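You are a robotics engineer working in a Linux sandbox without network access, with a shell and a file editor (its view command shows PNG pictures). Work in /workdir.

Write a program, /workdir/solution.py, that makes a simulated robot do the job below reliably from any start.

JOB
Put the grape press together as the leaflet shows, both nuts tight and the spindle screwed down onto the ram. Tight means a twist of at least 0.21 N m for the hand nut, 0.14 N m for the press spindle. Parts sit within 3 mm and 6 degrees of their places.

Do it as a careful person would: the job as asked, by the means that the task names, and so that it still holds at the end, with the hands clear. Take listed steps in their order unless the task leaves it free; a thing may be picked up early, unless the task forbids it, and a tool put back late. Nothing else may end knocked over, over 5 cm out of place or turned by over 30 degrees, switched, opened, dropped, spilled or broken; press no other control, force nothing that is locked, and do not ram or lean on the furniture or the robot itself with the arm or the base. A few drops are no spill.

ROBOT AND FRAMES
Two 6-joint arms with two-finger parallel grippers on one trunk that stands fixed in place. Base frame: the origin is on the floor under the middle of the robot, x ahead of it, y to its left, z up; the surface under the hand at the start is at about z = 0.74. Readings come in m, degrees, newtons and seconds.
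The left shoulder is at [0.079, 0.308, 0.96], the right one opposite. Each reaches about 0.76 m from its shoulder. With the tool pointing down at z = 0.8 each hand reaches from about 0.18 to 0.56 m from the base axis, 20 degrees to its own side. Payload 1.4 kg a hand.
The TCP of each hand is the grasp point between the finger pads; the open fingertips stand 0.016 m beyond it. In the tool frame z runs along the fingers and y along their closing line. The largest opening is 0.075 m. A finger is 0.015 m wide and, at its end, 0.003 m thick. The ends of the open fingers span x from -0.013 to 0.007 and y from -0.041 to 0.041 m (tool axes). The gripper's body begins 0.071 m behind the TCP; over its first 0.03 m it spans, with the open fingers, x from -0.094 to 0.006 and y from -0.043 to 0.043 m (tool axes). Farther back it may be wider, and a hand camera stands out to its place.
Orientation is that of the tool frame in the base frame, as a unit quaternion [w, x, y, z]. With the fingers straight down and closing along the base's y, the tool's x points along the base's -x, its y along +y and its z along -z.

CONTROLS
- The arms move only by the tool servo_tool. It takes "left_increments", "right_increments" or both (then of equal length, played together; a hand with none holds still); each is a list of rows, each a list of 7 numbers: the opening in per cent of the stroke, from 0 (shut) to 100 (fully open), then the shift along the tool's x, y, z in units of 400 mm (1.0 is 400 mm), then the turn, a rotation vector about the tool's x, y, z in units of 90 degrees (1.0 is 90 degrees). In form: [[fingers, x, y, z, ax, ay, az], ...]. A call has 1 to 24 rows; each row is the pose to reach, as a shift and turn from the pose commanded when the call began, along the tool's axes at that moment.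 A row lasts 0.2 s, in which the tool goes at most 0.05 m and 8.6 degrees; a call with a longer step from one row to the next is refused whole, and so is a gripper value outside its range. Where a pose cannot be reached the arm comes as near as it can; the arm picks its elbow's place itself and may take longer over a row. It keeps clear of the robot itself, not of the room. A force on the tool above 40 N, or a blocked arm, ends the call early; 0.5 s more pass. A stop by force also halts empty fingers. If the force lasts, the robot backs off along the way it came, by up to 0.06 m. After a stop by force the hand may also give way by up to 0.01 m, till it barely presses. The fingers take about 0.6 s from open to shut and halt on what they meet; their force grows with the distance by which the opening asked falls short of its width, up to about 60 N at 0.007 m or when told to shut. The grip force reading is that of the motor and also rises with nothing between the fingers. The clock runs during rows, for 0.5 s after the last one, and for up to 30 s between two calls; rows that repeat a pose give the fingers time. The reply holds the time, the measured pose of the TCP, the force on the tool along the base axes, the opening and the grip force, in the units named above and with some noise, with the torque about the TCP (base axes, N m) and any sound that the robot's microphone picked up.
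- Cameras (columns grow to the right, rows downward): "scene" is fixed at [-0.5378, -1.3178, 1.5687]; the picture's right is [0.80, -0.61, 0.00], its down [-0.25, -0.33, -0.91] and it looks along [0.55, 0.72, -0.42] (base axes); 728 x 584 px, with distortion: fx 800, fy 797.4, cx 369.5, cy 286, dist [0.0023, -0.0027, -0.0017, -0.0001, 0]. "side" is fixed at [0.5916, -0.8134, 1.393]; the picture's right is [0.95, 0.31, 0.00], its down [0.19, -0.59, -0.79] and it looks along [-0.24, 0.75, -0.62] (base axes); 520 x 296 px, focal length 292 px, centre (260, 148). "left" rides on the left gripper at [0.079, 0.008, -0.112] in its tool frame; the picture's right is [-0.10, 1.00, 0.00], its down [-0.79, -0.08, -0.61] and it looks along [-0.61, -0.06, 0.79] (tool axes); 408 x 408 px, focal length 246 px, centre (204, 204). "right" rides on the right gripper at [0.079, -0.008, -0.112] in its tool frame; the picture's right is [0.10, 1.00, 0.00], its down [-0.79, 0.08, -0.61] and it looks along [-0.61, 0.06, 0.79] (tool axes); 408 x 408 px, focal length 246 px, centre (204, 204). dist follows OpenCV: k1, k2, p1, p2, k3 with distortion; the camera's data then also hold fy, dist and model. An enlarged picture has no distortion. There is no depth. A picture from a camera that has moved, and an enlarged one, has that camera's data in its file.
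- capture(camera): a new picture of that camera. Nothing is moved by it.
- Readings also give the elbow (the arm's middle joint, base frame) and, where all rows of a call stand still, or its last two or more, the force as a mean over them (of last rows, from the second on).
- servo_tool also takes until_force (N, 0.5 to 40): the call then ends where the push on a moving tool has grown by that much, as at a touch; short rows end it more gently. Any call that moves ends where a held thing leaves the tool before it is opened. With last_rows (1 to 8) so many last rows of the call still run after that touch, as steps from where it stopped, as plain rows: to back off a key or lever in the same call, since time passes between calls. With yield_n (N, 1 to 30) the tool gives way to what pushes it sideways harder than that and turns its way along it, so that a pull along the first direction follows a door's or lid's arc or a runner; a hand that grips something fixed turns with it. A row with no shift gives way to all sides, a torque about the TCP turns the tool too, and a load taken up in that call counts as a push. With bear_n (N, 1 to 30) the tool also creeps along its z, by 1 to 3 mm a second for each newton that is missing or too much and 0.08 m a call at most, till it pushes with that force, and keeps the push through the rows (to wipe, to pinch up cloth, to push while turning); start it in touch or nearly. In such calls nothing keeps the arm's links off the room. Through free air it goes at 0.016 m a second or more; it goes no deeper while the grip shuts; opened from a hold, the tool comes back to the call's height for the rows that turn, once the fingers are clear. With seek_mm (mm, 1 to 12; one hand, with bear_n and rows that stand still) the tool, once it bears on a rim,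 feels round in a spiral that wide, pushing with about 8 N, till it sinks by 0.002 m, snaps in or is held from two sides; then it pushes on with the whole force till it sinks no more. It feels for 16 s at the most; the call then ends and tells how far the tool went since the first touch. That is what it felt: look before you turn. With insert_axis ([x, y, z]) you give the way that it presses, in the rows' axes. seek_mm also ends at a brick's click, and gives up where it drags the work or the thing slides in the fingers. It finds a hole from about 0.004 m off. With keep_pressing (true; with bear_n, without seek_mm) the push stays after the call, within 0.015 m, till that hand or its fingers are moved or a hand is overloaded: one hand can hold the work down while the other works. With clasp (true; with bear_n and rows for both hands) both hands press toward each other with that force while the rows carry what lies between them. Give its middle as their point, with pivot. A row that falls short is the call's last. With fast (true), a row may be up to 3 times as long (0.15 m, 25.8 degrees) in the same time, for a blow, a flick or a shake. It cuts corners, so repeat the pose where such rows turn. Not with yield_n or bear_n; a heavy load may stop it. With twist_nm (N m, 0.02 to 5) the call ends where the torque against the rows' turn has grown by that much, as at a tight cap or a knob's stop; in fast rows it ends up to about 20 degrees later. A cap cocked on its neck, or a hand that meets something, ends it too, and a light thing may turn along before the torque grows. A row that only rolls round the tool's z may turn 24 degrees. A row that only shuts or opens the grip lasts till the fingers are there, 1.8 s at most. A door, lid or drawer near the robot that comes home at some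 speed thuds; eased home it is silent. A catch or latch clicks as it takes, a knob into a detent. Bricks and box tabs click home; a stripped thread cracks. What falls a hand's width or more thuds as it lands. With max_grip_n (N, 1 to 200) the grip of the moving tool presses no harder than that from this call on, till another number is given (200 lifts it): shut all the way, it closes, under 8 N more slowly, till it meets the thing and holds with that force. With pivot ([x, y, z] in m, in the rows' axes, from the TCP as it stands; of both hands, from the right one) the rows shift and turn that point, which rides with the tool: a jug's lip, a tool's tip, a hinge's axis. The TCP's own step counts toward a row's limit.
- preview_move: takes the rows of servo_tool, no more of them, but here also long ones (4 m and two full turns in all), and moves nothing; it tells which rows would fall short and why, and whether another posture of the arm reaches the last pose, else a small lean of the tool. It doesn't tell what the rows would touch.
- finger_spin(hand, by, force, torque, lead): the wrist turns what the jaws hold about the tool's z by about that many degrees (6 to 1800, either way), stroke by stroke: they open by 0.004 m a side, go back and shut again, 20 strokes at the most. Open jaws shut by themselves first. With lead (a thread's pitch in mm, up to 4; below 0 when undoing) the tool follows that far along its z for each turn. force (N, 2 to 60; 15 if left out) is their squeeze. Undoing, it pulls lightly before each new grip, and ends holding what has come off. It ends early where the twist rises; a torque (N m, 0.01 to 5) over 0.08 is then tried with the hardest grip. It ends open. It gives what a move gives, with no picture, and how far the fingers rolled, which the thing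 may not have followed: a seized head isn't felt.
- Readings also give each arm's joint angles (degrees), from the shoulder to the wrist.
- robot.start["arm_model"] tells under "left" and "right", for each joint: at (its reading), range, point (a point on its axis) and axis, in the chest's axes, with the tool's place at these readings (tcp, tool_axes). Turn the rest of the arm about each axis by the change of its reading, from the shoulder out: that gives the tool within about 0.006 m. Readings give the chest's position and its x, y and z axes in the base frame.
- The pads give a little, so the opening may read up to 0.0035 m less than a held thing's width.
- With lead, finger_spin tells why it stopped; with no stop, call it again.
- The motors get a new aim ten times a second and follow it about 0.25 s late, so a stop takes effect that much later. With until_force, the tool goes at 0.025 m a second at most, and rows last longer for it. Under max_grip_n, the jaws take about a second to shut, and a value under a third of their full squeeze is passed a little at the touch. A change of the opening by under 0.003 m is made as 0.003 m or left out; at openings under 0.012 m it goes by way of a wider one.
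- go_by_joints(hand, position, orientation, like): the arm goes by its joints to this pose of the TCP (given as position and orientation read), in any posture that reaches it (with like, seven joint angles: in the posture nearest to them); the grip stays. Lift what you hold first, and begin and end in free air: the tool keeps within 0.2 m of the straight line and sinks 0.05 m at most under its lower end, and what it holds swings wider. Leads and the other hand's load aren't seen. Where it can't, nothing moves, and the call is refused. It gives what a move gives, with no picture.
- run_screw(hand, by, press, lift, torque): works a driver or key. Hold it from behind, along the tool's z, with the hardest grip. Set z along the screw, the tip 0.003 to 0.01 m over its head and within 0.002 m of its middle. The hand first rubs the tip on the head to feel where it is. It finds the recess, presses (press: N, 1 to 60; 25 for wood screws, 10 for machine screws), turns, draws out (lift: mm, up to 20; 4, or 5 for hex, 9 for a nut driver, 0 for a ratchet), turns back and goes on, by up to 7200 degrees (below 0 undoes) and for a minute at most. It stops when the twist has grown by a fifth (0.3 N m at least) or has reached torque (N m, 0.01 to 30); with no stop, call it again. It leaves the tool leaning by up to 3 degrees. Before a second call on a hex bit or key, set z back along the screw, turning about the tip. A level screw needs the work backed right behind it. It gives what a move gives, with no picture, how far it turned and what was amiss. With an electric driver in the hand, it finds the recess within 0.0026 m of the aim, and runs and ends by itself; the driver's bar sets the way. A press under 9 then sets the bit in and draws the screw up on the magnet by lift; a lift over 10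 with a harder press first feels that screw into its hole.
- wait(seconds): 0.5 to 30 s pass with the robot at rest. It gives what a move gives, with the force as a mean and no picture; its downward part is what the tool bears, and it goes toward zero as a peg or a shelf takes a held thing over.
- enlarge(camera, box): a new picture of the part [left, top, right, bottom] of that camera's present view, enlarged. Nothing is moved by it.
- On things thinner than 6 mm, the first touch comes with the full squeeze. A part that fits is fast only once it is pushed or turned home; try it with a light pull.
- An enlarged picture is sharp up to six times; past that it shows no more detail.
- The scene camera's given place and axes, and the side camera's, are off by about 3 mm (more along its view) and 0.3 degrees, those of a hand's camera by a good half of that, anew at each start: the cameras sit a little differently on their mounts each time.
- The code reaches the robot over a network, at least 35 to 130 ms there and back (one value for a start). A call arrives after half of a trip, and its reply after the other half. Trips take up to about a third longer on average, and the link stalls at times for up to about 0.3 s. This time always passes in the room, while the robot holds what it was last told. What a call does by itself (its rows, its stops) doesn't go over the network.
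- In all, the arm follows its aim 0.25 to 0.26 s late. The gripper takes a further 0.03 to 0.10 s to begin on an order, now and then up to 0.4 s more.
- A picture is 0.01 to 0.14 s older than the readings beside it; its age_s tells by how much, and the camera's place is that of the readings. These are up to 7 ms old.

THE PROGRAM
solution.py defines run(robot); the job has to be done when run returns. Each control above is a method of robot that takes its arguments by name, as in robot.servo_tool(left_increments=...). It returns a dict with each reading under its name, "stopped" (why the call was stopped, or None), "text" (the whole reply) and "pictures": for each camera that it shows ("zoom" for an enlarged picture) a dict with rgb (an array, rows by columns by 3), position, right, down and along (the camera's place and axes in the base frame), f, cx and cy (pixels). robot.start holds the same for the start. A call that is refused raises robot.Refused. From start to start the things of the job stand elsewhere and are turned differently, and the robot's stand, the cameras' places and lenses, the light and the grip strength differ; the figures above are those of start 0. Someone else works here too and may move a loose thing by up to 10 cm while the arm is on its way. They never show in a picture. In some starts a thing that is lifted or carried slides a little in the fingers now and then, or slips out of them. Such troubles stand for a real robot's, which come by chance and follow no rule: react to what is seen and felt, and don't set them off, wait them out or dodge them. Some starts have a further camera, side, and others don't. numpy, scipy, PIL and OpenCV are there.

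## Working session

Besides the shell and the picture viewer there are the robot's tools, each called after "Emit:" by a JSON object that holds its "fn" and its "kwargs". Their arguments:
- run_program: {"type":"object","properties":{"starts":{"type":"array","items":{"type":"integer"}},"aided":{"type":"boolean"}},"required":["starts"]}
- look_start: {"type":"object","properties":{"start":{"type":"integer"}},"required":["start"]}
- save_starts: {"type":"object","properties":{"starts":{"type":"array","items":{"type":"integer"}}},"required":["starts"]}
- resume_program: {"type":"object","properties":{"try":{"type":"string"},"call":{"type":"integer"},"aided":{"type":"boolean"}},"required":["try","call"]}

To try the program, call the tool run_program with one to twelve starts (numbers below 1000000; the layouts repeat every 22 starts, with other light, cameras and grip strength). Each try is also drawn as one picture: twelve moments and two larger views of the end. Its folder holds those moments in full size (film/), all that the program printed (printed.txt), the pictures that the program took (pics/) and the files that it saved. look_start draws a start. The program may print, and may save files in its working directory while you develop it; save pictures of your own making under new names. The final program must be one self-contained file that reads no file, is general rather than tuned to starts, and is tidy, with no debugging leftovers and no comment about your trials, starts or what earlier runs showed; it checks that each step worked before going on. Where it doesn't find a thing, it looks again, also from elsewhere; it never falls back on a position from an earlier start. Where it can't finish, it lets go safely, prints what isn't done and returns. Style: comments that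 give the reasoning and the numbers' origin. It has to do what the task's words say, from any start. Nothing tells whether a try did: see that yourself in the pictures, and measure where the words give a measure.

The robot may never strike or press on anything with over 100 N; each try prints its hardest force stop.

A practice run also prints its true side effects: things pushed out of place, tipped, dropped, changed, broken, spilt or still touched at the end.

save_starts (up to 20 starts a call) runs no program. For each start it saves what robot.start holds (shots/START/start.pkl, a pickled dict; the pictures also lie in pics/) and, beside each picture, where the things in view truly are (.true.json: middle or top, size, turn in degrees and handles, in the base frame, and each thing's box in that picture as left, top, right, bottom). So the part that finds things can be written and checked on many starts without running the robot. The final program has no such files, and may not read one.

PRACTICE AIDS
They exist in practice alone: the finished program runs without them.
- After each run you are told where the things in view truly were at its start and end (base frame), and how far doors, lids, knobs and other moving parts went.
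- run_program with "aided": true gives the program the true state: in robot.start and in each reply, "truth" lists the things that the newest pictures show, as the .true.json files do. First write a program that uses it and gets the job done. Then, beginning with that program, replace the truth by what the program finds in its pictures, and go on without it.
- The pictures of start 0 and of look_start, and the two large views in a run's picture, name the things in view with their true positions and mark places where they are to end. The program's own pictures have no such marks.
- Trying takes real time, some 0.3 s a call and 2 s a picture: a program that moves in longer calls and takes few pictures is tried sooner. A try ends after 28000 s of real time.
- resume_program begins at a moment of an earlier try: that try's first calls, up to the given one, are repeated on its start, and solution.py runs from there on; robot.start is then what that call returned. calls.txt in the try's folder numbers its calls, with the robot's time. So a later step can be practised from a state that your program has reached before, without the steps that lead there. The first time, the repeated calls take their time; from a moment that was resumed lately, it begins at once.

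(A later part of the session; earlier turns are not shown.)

View /workdir/mine/m.png

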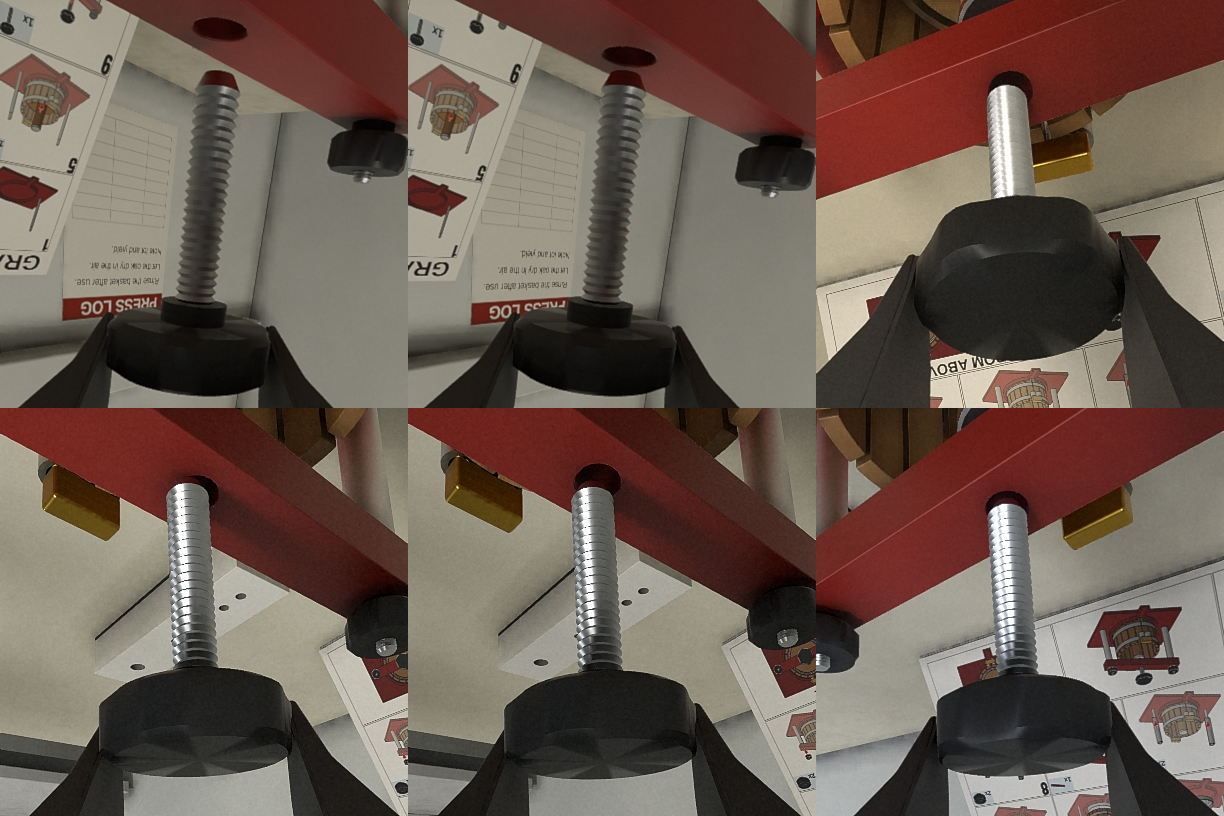

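```bash
cd /workdir && wc -l src/*.py && cat exp/dbg.py && cat build.sh
```

```text
   123 src/a_math.py
   290 src/b_arm.py
   354 src/c_shapes.py
   319 src/d_vision.py
   138 src/e_kinds.py
   120 src/f_belief.py
   543 src/g_world.py
   305 src/h_plan.py
   396 src/i_work.py
   317 src/j_job.py
  2905 total


# ======== development hooks
import pickle,time,traceback,sys
np.set_printoptions(precision=1,suppress=True,linewidth=200)
_L=open('say.txt','w'); G={'pic':0,'call':0,'t':0,'truth':[]}
def say(*a): print('[%d]'%G['call'],*a,file=_L,flush=True)
def v6(s): return '(%s|%s)'%(' '.join('%.1f'%(x/MM) for x in s[:3]),' '.join('%.1f'%(x/DEG) for x in s[3:]))
NAMES={'press pan':PAN,'strainer dish':DISH,'basket half':HALF,'brass staple':STAPLE,'spacer tube':TUBE,'press ram':RAM,'crossbar':BAR,'hand nut':NUT,'press spindle':SPINDLE,'spacer holder':TUBE_STAND,'press parts holder':HOLDER,'press leaflet':LEAFLET}
CEN={PAN:(0,-14,85),HALF:(32,0,42.5),LEAFLET:(0,159,-19.5)}
def centre(kind,pose): return apply(pose,np.array(CEN[kind])*MM if kind in CEN else kind.shape.middle)
class Spy:
    def __init__(s,r): s.r=r; s.start=r.start; s.log=[]; s.Refused=r.Refused
    def __getattr__(s,n):
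        def f(**k):
            G['call']+=1
            try: r=getattr(s.r,n)(**k)
            except s.Refused as e: say('REFUSED',n,e); raise
            G['last']=r; G['t']=r.get('time_s',G['t'])
            if r.get('pictures') and 'truth' in r: t=r['truth']; G['truth']=t['things'] if isinstance(t,dict) else t
            if r.get('pictures'):
                p=next(iter(r['pictures'].values())); G['npic']=G.get('npic',-1)+1; G.setdefault('pics',[]).append((G['npic'],{a:b for a,b in p.items() if a!='rgb'},k.get('box'),G['call']))
            if r.get('stopped'): say('STOP',r['stopped'])
            snd=[l for l in r.get('text','').splitlines() if 'sound' in l.lower() or 'heard' in l.lower()]
            if snd: say('SOUND',snd)
            s.log.append((n,k,{a:b for a,b in r.items() if a not in('pictures','truth')})); return r
        return f
def wrapm(cls,name,before=None,after=None):
    f=getattr(cls,name)
    def g(s,*a,**k):
        if before: before(s,*a,**k)
        r=f(s,*a,**k)
        if after: after(s,r,*a,**k)
        return r
    setattr(cls,name,g)
def tr(thing):
    c=[t for t in G['truth'] if NAMES.get(t['name']) is thing.kind]
    return min(c,key=lambda t:norm(centre(thing.kind,thing.pose)-t['centre'])) if c else None
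def flush_pic():
    if G.get('im') is not None and G.get('drawn'): cv2.imwrite('ov%04d.jpg'%G['imcall'],G['im'],[cv2.IMWRITE_JPEG_QUALITY,85])
    G['im']=None
def _pic(s,view,camera,points=None):
    flush_pic(); G['im']=cv2.resize(view.rgb.astype('u1')[...,::-1],None,fx=1.5,fy=1.5,interpolation=cv2.INTER_CUBIC); G['imcall']=G['call']; G['drawn']=0; G['zoom']=points is not None
wrapm(World,'picture',after=_pic)
def status(fit,im,k=1.5):
    v=fit.view; k=len(im)/v.size[1]; o=fit.shape.outline(inv(fit.pose)[:3,3]); p,l=o[:2]; ok=v.inside(v.project(apply(fit.pose,p)))
    if fit.hidden: ok&=~fit.hidden(l)
    if ok.sum()<2: return
    px,nr,_=trace(v,fit.pose,o.only(ok)); off,cl=v.edges_near(px,nr,2)
    for u,o,c in zip((px+.5)*k-.5,off,cl): cv2.circle(im,tuple((u*16).round().astype(int)),16,(0,255,0) if c>.25 and abs(o)<1.3 else (255,128,0) if c>.25 else (0,0,255),-1,cv2.LINE_AA,4)
def _fit(s,fit,view,camera,thing,*a,**k): G['fit']=fit; G.setdefault('fits',[]).append(fit)
wrapm(World,'fit',after=_fit)
_track=World.track
def track(s,view,camera,thing):
    G['fit']=None; G['fits']=[]; b=inv(camera.pose)@thing.pose; r=_track(s,view,camera,thing); f=G['fit']
    if f is not None and f.pixels>0:
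        status(f,G['im']); G['drawn']=1
        if thing in G.get('watch',()) or r is False:
            G.setdefault('notes',[]).append('%s%s %s %.2f/%.2f/%.2f d%.1f'%('z:' if G['zoom'] else '',thing.kind.name.split()[-1][:4],{True:'ok',False:'GONE',None:'no'}[r],f.share,f.support,f.colour,norm(apply(inv(camera.pose)@thing.pose,thing.shape.middle)-apply(b,thing.shape.middle))/MM))
    return r
World.track=track
_study=Worker.glance
def study(s,thing,place=None,*a,**k):
    G['watch']=[thing]+([place.owner] if place and place.owner else []); G['notes']=[]
    try: return _study(s,thing,place,*a,**k)
    finally:
        o=''; t=tr(thing)
        if place:
            o='miss'+v6(place.miss(thing)); tp=place.owner and tr(place.owner)
            if t and tp:
                R=turn(-Z*tp['yaw']*DEG)[:3,:3]; e=place.owner.pose[:3,:3].T@(centre(thing.kind,thing.pose)-centre(place.owner.kind,place.owner.pose))-R@np.subtract(t['centre'],tp['centre']); o+=' err%s t%s'%(e/MM,t['tilt'])
        elif t: o='tilt%s'%t['tilt']
        say('  study',', '.join(G['notes']),o); G['watch']=[]; flush_pic()
Worker.glance=study
def lean(T): return math.acos(-T[2,2])/DEG
wrapm(Worker,'grasp',lambda s,t,g:say('PICK',s.arm.side,t.kind.name,'at',t.middle/MM,'cost %.1f'%g.cost,'t=%.0f'%G['t']))
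wrapm(Job,'centre_dish',None,lambda s,r:say('DISH',r,v6(s.steps[0][0].miss(s.world.one(DISH)))))
wrapm(Worker,'pick',None,lambda s,r,t,g:say(' held',v6(step_to(g.square.pose,t.grip.pose)),'open %.1f'%(s.arm.opening/MM),'tilt %.0f'%lean(s.hand.pose)))
wrapm(Worker,'put',lambda s,t,p,*a,**k:say('PUT',s.arm.side,t.kind.name,p.owner and p.owner.kind.name,p.pose[:3,3]/MM,'t=%.0f'%G['t']))
wrapm(Worker,'settle',lambda s,*a:G.update(c0=G['call'],e0=gap(s.hand.pose,a[0])),lambda s,r,T,*a:say('   settle',v6(G['e0']),G['call']-G['c0'],v6(gap(s.hand.pose,T))))
wrapm(Worker,'creep',lambda s,*a:G.update(c0=G['call']),lambda s,r,T,w:say('   creep',w/MM,G['call']-G['c0'],'lag %.1f'%(r/MM),v6(gap(T,s.hand.pose))))
wrapm(Worker,'screw',lambda s,t,th,g,a:say('SCREW',s.arm.side,t.kind.name,'lean %.0f'%lean(g.pose),a[[0,-1]]/DEG,'t=%.0f'%G['t']))
wrapm(Worker,'lower',None,lambda s,r,T,*a:say('   lower',r,v6(gap(T,s.hand.pose))))
wrapm(Worker,'travel',lambda s,q:G.update(c0=G['call']),lambda s,r,q:say('   travel',G['call']-G['c0'],v6(gap(s.arm.tool(q),s.hand.pose))))
def _conf(s,r,thing,camera,rivals):
    t=tr(thing); f=max(G['fits'],key=lambda f:f.merit); g=rivals[0][0]; P=camera.pose@f.pose; e=t and (centre(thing.kind,P)-t['centre'])/MM
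    if G.get('im') is not None: status(f,G['im']); G['drawn']=1
    say('  confirm',thing.kind.name,r,'%.2f/%.2f/%.2f'%(g.share,g.support,g.colour),'z %.2f/%.2f e%.2f'%(f.support,f.colour,f.ends),np.round(centre(thing.kind,P)/MM),'tilt %.0f'%(math.acos(min(1,P[2,2]))/DEG),e,'WRONG' if t and thing.kind is not LEAFLET and r!=(norm(e)<25) else '')
wrapm(World,'confirm',lambda *a:G.update(fits=[]),_conf)
wrapm(Job,'survey',None,lambda s,r,*a:say('SURVEY missing',[t.kind.name for t in s.world.things if not t.known]))
_ti=Trouble.__init__
def _tinit(s,*a):
    _ti(s,*a)
    if 'no hand gets' not in a[0]: say('TROUBLE',*a); print('T%d'%G['call'],*a)
Trouble.__init__=_tinit
import io,base64,zlib
def _consts():
    c={'SIEVE':SIEVE}
    for i,k in enumerate(KINDS):
        c['k%d'%i]=k; c['s%d'%i]=k.shape
        for j,g in enumerate(k.grips): c['g%d_%d'%(i,j)]=g
    return c
def snapshot(job,name):
    ids={id(v):k for k,v in _consts().items()}; ids[id(job.world.robot)]='robot'
    for k,v in list(globals().items()):
        if isinstance(v,type) and v.__module__==Job.__module__: ids[id(v)]='C:'+k
    class P(pickle.Pickler):
        def persistent_id(s,o): return ids.get(id(o))
    for c in job.world.cameras.values(): c.whole.rgb=c.whole.tones=c.whole.blind=None
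    P(open(name,'wb')).dump(job)
Job.pushes=0; Thing.perched=False; World.strays=[]; Grip.bite=5
def restore(data,robot):
    c=dict(_consts(),robot=robot)
    class U(pickle.Unpickler):
        def persistent_load(s,k): return globals()[k[2:]] if k.startswith('C:') else c[k]
    return U(io.BytesIO(data)).load()
def _snap(s,goal):
    G['job']=s
    if G.get('skip'): return
    say('GOAL',goal.kind.name); snapshot(s,'job%04d.pkl'%G['call'])
wrapm(Job,'complete',_snap)
wrapm(Worker,'tug',lambda s,p,g,w:say('TUG',s.arm.side,p.pose[:3,3]/MM,yaw_of(p.pose)/DEG,w),lambda s,r,p,g,w:say(' TUGGED',p.pose[:3,3]/MM,yaw_of(p.pose)/DEG))
wrapm(World,'lose',lambda s,t:say('LOSE',t.kind.name,t.middle/MM))
wrapm(Job,'move_aside',lambda s,t,w:say('PICK ASIDE',t.kind.name,'for',w.kind.name))
EV=[]
def _code(place):
    job=G['job']
    if place is None: return None
    if place.owner is None: return ('table',KINDS.index(place.kind),place.local)
    for i,r in enumerate(job.world.racks):
        if r is place: return ('rack',i)
    for i,st in enumerate(job.steps):
        for j,g in enumerate(st):
            if g is place: return ('goal',i,j)
            if getattr(g,'start',None) is place: return ('start',i,j)
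def _th(t): return (KINDS.index(t.kind),t.middle,t.held)
def event(cls,name,enc):
    f=getattr(cls,name)
    def g(s,*a,**k):
        if G.get('inev'): return f(s,*a,**k)
        w=G['job'].world; G['inev']=1; G['pics']=[]; e=dict(name=name,call=G['call'],arms=[(h.arm.q.copy(),h.arm.read.copy(),h.arm.opening) for h in w.hands],**enc(s,*a,**k))
        try: return f(s,*a,**k)
        finally: G['inev']=0; e['pics']=G['pics']; e['truth']=G['truth']; EV.append(e)
    setattr(cls,name,g)
event(World,'look',lambda s,h,*a:dict(side=h.arm.side))
event(World,'search',lambda s,h,*a:dict(side=h.arm.side))
event(Worker,'study',lambda s,t,p=None:dict(side=s.arm.side,thing=_th(t),place=_code(p)))
event(Worker,'glance',lambda s,t,p=None,m=0:dict(side=s.arm.side,thing=_th(t),place=_code(p)))
event(World,'bed',lambda s,t,p:dict(thing=_th(t),place=_code(p)))
event(World,'grasp',lambda s,h,t,g:dict(side=h.arm.side,thing=_th(t),grip=g.pose))
event(World,'release',lambda s,t,p:dict(thing=_th(t),place=_code(p)))
wrapm(Job,'__init__',None,lambda s,r,robot:G.update(job=s))
RESUME=None
def _resumed(robot):
    G['call']=RESUME[0]; job=restore(zlib.decompress(base64.b64decode(RESUME[1])),robot); G['job']=job
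    if len(RESUME)>2: return RESUME[2](job)
    print(job.assemble()); job.persist(job.clear_hands,tries=3)
_run0=run
def _run(robot): return _resumed(robot) if RESUME else _run0(robot)
def run(robot):
    robot=Spy(robot); t0=time.time(); c0=time.process_time()
    try: _run(robot)
    except BaseException: say(traceback.format_exc()); print(traceback.format_exc()[-120:])
    finally:
        flush_pic(); pickle.dump(robot.log,open('log.pkl','wb')); pickle.dump((robot.start,EV),open('events.pkl','wb')); import resource; print('%d MB'%(resource.getrusage(0).ru_maxrss/1024),'calls',G['call'],'real %.0f cpu %.0f sim %.0f'%(time.time()-t0,time.process_time()-c0,G['t']))

_follow=Arm.follow
def _fol(s,path,*a,**k):
    r=_follow(s,path,*a,**k)
    if G.get('clutched'): say('   twist',G['clutched'],r,(s.torque*100).round(),v6(gap(s.tool(path[-1]),s.read)))
    return r
Arm.follow=_fol
wrapm(Arm,'fingers',lambda s,w,**k:G.update(clutched=0))
wrapm(Worker,'clutch',None,lambda s,r,t,f:G.update(clutched=round(f)))
_pf0=World.propose_fallen
def _pf1(s,view,camera,thing):
    t0=time.time(); r=_pf0(s,view,camera,thing); t=[t for t in G['truth'] if NAMES.get(t['name']) is thing.kind]
    say('  fallen',thing.kind.name,'%.0fs'%(time.time()-t0),*[(*np.round(centre(thing.kind,p)/MM).astype(int).tolist(),round(math.acos(min(1,p[2,2]))/DEG)) for p in r[:3]],'true',*[(*np.round(np.array(x['centre'])/MM).astype(int).tolist(),x['tilt']) for x in t]); return r
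World.propose_fallen=_pf1
#!/bin/bash
cd /workdir; cat src/*.py "$@" > solution.py; python3 -m pyflakes solution.py 2>/dev/null | head; python3 -c "import ast;ast.parse(open('/workdir/solution.py').read())"
```

```bash
cd /workdir && cat src/j_job.py
```

```text
# ---------------------------------------------------------------------------
# The job
# ---------------------------------------------------------------------------
BAR_SEAT = FLOOR + TUBE_LENGTH
NUT_SEAT = BAR_SEAT + BAR_HEIGHT
RAM_TOP = FLOOR + DISH_FLOOR + RAM_HEIGHT
NUT_START, SPINDLE_START = 155, 139     # how far they slide down before their threads catch
GRACE = 1.8 * MM                        # for parts that were put right: later pictures show them less closely
TRIES = 14


class EyePair(Socket):
    """A staple's place follows the two eyes as they truly stand."""

    def __init__(self, pan, halves, side):
        super().__init__(pan, STAPLE, shift(0, side * EYE_Y * MM, (FLOOR + EYE_TOP - LEG) * MM), over(LEG), True)
        self.halves = halves

    @property
    def pose(self):
        if any(half.parent is not self.owner for half in self.halves):
            return super().pose
        both = np.array([(EYE_X, y, EYE_TOP - LEG) for y in (-EYE_Y, EYE_Y)]) * MM
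        eyes = np.vstack([apply(inv(self.owner.pose) @ half.pose, both) for half in self.halves])
        first, second = sorted(eyes[np.argsort(lengths(eyes - self.local[:3, 3]))[:2]].tolist())
        (x, y, _), (dx, dy, _) = np.add(first, second) / 2, np.subtract(second, first)
        return self.owner.pose @ placed(x, y, self.local[2, 3], math.atan2(dy, dx))


class Thread(Socket):
    """Where a knob is when it is tight. `start` is the place that it is screwed down from."""

    def __init__(self, owner, kind, x, tight, caught, top, pitch, torque):
        super().__init__(owner, kind, shift(x * MM, 0, tight * MM), guided=True)
        self.start = Socket(owner, kind, shift(x * MM, 0, caught * MM), over(top - caught), True)
        self.pitch, self.torque, self.tight = pitch * MM, torque, False


def leaflet_steps(world):
    """The places in the press, in the leaflet's order. Those of one step may be filled in any order."""
    pan, bar, sides = world.one(PAN), world.one(BAR), (-1, 1)

    def on_pan(kind, x, z, stops, guided=False, yaw=0):
        return Socket(pan, kind, placed(x * MM, 0, z * MM, yaw), stops, guided)

    # A half has 2 to 3 mm of room between the dish (17 mm high) and the pan's ring (11.6 mm). It comes
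    # down a little to the outside, clear of the dish and the other half, and moves in over the ring.
    sideways = (12, 95, 4), (12, 27, 2), (12, 14.5, 2), (0, 14.5, 1), (0, HOVER, 0.9)
    return [[on_pan(DISH, 0, FLOOR, [(0, 25, 4), (0, 11, 2.5), (0, HOVER, 0.8)])],
            [on_pan(HALF, 0, FLOOR, sideways, yaw=yaw) for yaw in (0, math.pi)],
            [EyePair(pan, world.all(HALF), side) for side in sides],
            [on_pan(RAM, 0, FLOOR + DISH_FLOOR, [(0, 92, 2.5), (0, 26, 2), (0, 16, 1.3), (0, HOVER, 0.9)])],
            [on_pan(TUBE, side * ROD_X, FLOOR, over(ROD_TOP - FLOOR), True) for side in sides],
            [on_pan(BAR, 0, BAR_SEAT, over(ROD_TOP - BAR_SEAT), True)],
            [Thread(pan, NUT, side * ROD_X, NUT_SEAT, NUT_START, ROD_TOP, 1.25, 0.21) for side in sides],
            [Thread(bar, SPINDLE, 0, RAM_TOP - BAR_SEAT, SPINDLE_START - BAR_SEAT, BAR_HEIGHT, 3, 0.14)]]


# Where to look for things: headings outward from each shoulder (degrees) and distances. The second round fills the gaps.
LOOKOUTS = ([(-25, 0.25), (-60, 0.33), (-45, 0.55), (-8, 0.55), (30, 0.5), (25, 0.28)],
            [(70, 0.25), (110, 0.25), (68, 0.52), (12, 0.67), (10, 0.4), (-28, 0.67), (-30, 0.4), (-62, 0.5), (-45, 0.15), (0, 0.15)])


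class Job:
    def __init__(self, robot):
        self.world = World(robot)
        self.planner = Planner(self.world)
        self.workers = {hand: Worker(self.world, self.planner, hand) for hand in self.world.hands}
        self.steps = leaflet_steps(self.world)
        self.puts = collections.Counter()
        self.pan_spots = []
        self.steps_done = self.pushes = 0

    def worker(self, hand):
        """The hand's Worker, once the other arm is out of its way."""
        for other in self.workers.values():
            if other.hand is not hand:
                other.park()
        return self.workers[hand]

    def survey(self, kinds):
        """Looks at one spot after another until all things of these kinds are found. Leads come first."""
        world, visited = self.world, []
        wanted = [thing for kind in kinds for thing in world.all(kind)]
        spots = [(hand, hand.arm.base + distance * radial(hand.arm.sign * heading))
                 for lookouts in LOOKOUTS for hand in world.hands for heading, distance in lookouts]
        if world.leads:
            spots.sort(key=lambda entry: min(norm((entry[1] - lead)[:2]) for lead in world.leads))
        while spots and not all(thing.known for thing in wanted):
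            while world.leads:
                lead = world.leads.pop()
                if len(visited) < 40 and all(norm((lead - spot)[:2]) > 0.07 for spot in visited):
                    spots.insert(0, (min(world.hands, key=lambda hand: norm(lead - hand.arm.base)), lead))
            hand, spot = spots.pop(0)
            world.lenient = len(visited) >= 2 * len(LOOKOUTS[0]) + 4
            world.thorough |= len(visited) >= 2 * len(LOOKOUTS[0])
            visited.append(spot)
            self.worker(hand).scout(spot)
        if all(thing.known for thing in world.things):
            world.leads.clear()

    def seated(self, goal, grace=0):
        """Whether a part sits in the place, with a margin to the 3 mm allowed that narrows with each try."""
        thing = self.world.sitter(goal)
        if not thing:
            return False
        miss = goal.miss(thing)
        aside = (adjoint(shift(*-thing.shape.middle * (X + Y))) @ miss)[:2]
        allowed = (2 + 0.5 * max(self.puts[goal] - 1, 0) + 2 * goal.guided) * MM + grace
        return (max(norm(aside), abs(miss[5]) * thing.shape.radius * (not goal.guided)) < allowed
                and miss[2] < 5 * MM and norm(miss[3:5]) < (5 + 3 * goal.guided) * DEG)

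    def best_route(self, things, goal):
        """The part that is easiest to bring to the goal, with the hand, Grip and place of its first leg; or None."""
        for spare in (1, 0.5):
            routes = []
            for thing in things:
                with contextlib.suppress(Trouble):
                    routes.append((thing, *self.planner.route(thing, goal, spare)))
            if routes:
                return min(routes, key=lambda route: route[-1])[:-1]
        return None

    def move_aside(self, thing, wanted):
        """Takes a loose part out of the way of one that is wanted."""
        _, hand, grip = self.planner.easiest(thing)
        worker = self.worker(hand)
        # Should it end up on the same spot, moving it again costs more.
        thing.setbacks.append((hand, grip.square, thing.pose[:3, 3]))
        worker.pick(thing, grip)
        worker.put(thing, self.planner.haven(thing, [wanted, self.world.one(PAN)]))

    def fill(self, goal):
        """Brings a part to its place in the press."""
        if goal not in self.world.sockets:
            self.world.sockets.append(goal)
        for _ in range(TRIES):
            if self.seated(goal):
                return
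            sitter = self.world.sitter(goal)
            loose = [thing for thing in self.world.all(goal.kind) if thing.known and thing.root is not goal.owner.root]
            things = [sitter] if sitter else [thing for thing in loose if thing.held] or loose
            if any(thing.held and thing not in things for thing in self.world.things):
                self.clear_hands()
            route = self.best_route(things, goal)
            thing = route[0] if route else next(iter(things), None)
            if thing and not thing.held and (blocker := self.planner.blocker(thing)):
                self.move_aside(blocker, thing)
                continue
            if not route:
                # It is set down, or looked at afresh: it may not lie as it seemed to.
                if thing and thing.held:
                    self.clear_hands()
                elif thing:
                    self.world.lose(thing)
                raise Trouble(f"no {goal.kind.name} can be brought to its place")
            _, hand, grip, place = route
            worker = self.worker(hand)
            # It counts as a setback until it has worked.
            thing.setbacks.append((hand, grip.square, (place if thing.held else thing).pose[:3, 3]))
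            if not thing.held and place is goal and goal.near(thing):
                worker.grasp(thing, grip)
            if thing.held:
                worker.put(thing, place, self.upset)
                self.puts[place] += 1
            else:
                worker.pick(thing, grip)
            thing.setbacks.pop()
        raise Trouble(f"the {goal.kind.name} doesn't stay in its place")

    def best_tug(self):
        """The hand, Grip and way of the tug that eases the hard places in the press the most; None if none is worth it."""
        world, pan, stands = self.world, self.world.one(PAN), self.world.one(PAN).local
        places = [goal.start for step in self.steps for goal in step]

        def hardness(k):
            # Within easy reach no place costs over 3. Round parts let the tool lean for reach, and get by with more.
            kind = places[k].kind
            cost = min(self.planner.rate(hand, world.one(kind), places[k], kind.grips, planned=places[:k]).min() for hand in world.hands)
            return np.clip(cost - (6 if kind.round else 3.5), 0, 10)

        hard, best = [k for k in range(len(places)) if hardness(k)], None
        least = sum(map(hardness, hard))
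        if least < (0.1 if self.pan_spots else 1.5):
            return None
        others = [world.trunk] + [(thing.shape, thing.pose) for thing in world.known([pan])]
        for side in (-1, 1):
            grips = [grip for grip in PAN.grips if grip.pose[0, 3] * side > 0]
            costs = np.array([self.planner.rate(hand, pan, pan.place, grips)[:, 0] for hand in world.hands])
            hand, grip = np.unravel_index(costs.argmin(), costs.shape)
            # The pan is pulled, since pushed it would swing to either side; and aslant, since it turns more easily than it slides.
            for heading in (-70, -35, 35, 70) if costs.min() < np.inf else ():
                way = stands[:3, :3] @ radial(heading) * side
                pan.local = dragged(stands, apply(stands, X * side * ROD_X * MM), way * TUG)
                left = sum(map(hardness, hard)) + abs(heading) / 1000
                if left < least and Surroundings.distance(apply(pan.local, pan.shape.skin), 0, others) > 3 * MM:
                    least, best = left, (world.hands[hand], grips[grip], way)
                pan.local = stands
        return best

    def place_pan(self):
        """Draws the pan a little aside if a place in the press is too far from the arms or too close to the trunk."""
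        pan = self.world.one(PAN)
        # After two tugs at the most, the pan is within 45 mm and 20 degrees of where it stood.
        while len(self.pan_spots) < 2 and all(norm(pan.pose[:3, 3] - spot) < 18 * MM for spot in self.pan_spots):
            tug = self.best_tug()
            if not tug:
                break
            self.pan_spots.append(pan.pose[:3, 3])
            self.worker(tug[0]).tug(pan, *tug[1:])

    def centre_dish(self):
        """Looks into the basket. If the dish has been pushed aside, the half next to it pushes it back; then True."""
        (seat,), dish = self.steps[0], self.world.one(DISH)
        views = [(*view, hand) for hand, worker in self.workers.items() if (view := worker.overlook(dish))]
        if not views or self.pushes == 3:
            return False
        q, _, hand = min(views, key=lambda view: view[1])
        worker = self.worker(hand)
        worker.travel(q)
        self.world.belief.loosen(dish, dish.play(1.5, 0))
        if not worker.glance(dish, seat, 0.025) or norm(seat.miss(dish)[:2]) < 2.2 * MM:
            return False
        self.pushes += 1
        away = unit(gap(seat.pose, dish.pose)[:3] * (X + Y))
        goal = max(self.steps[1], key=lambda goal: goal.pose[:3, 0] @ away)
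        route = self.best_route([self.world.sitter(goal)], goal)
        if route and route[-1] is goal:
            half, hand, grip, _ = route
            worker = self.worker(hand)
            worker.grasp(half, grip)
            # The dish has 2.3 mm of play in the basket, so this leaves it 1.3 mm off at the most.
            worker.put(half, goal, bias=-1 * MM * away)
        return True

    def done(self, goal, grace=0):
        return goal.tight if isinstance(goal, Thread) else self.seated(goal, grace)

    def upset(self):
        """Whether a part of the step before has been pushed off its place, while nothing is on top of it yet."""
        before, step = ([[]] + self.steps)[self.steps_done:][:2]
        return not (any(self.world.sitter(goal.start) for goal in step) or all(self.done(goal, GRACE) for goal in before))

    def complete(self, goal):
        if not any(worker.held for worker in self.workers.values()):
            # Whatever has got lost could be in the arms' way.
            strays, self.world.strays = self.world.strays, []
            self.survey([goal.kind, *strays])
            if goal.kind is DISH:
                self.place_pan()
        self.fill(goal.start)
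        if isinstance(goal, Thread):
            thing = self.world.sitter(goal.start)
            hand, grip, angles = self.planner.strokes(thing, goal)
            self.worker(hand).screw(thing, goal, grip, angles)

    def advance(self):
        """Sees to one place. Of two, the farther comes first, so that no part is in the arm's way."""
        self.survey([PAN])
        if not self.world.one(PAN).known:
            raise Trouble("the pan isn't found")
        self.steps_done -= self.upset()
        waiting = [goal for goal in self.steps[self.steps_done] if not self.done(goal)]
        if waiting:
            self.complete(max(waiting, key=lambda goal: apply(goal.pose, goal.kind.shape.middle)[0]))
        elif self.steps_done != 1 or not self.centre_dish():
            self.steps_done += 1

    def persist(self, action, *arguments, tries=TRIES):
        """Tries an action until it works. Returns what went wrong last if it never does."""
        reason = None
        for _ in range(tries):
            try:
                for worker in self.workers.values():
                    if reason and not worker.parked:
                        worker.retreat()
                return action(*arguments)
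            # A picture may also leave a fit without a solution.
            except (Trouble, self.world.robot.Refused, ArithmeticError, ValueError, cv2.error) as trouble:
                reason = str(trouble)
        return reason

    def clear_hands(self):
        """Sets down what a hand still holds, and parks both arms."""
        for hand, worker in self.workers.items():
            if worker.held:
                self.worker(hand).put(worker.held, self.planner.haven(worker.held))
        for worker in self.workers.values():
            worker.park()

    def assemble(self):
        """Returns why it had to stop, or None."""
        self.persist(self.clear_hands)
        self.persist(self.survey, KINDS, tries=3)
        # Twelve places and eight steps, and as much again for parts that have to be put back.
        for _ in range(40):
            reason = self.persist(self.advance)
            if reason or self.steps_done == len(self.steps):
                return reason
        return "the parts don't stay in their places"


def run(robot):
    job = Job(robot)
    reason = job.assemble() or "it has left its place since it was put in"
    if job.persist(job.clear_hands, tries=3):
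        for worker in job.workers.values():
            if worker.held:
                job.persist(worker.abandon, tries=1)
        job.persist(job.clear_hands, tries=3)
    undone = [goal.kind.name for step in job.steps for goal in step if not job.done(goal, GRACE)]
    if undone:
        print(f"Not done: {', '.join(undone)}; {reason}.")
    else:
        print("The press is put together, with the nuts and the spindle tight.")
```

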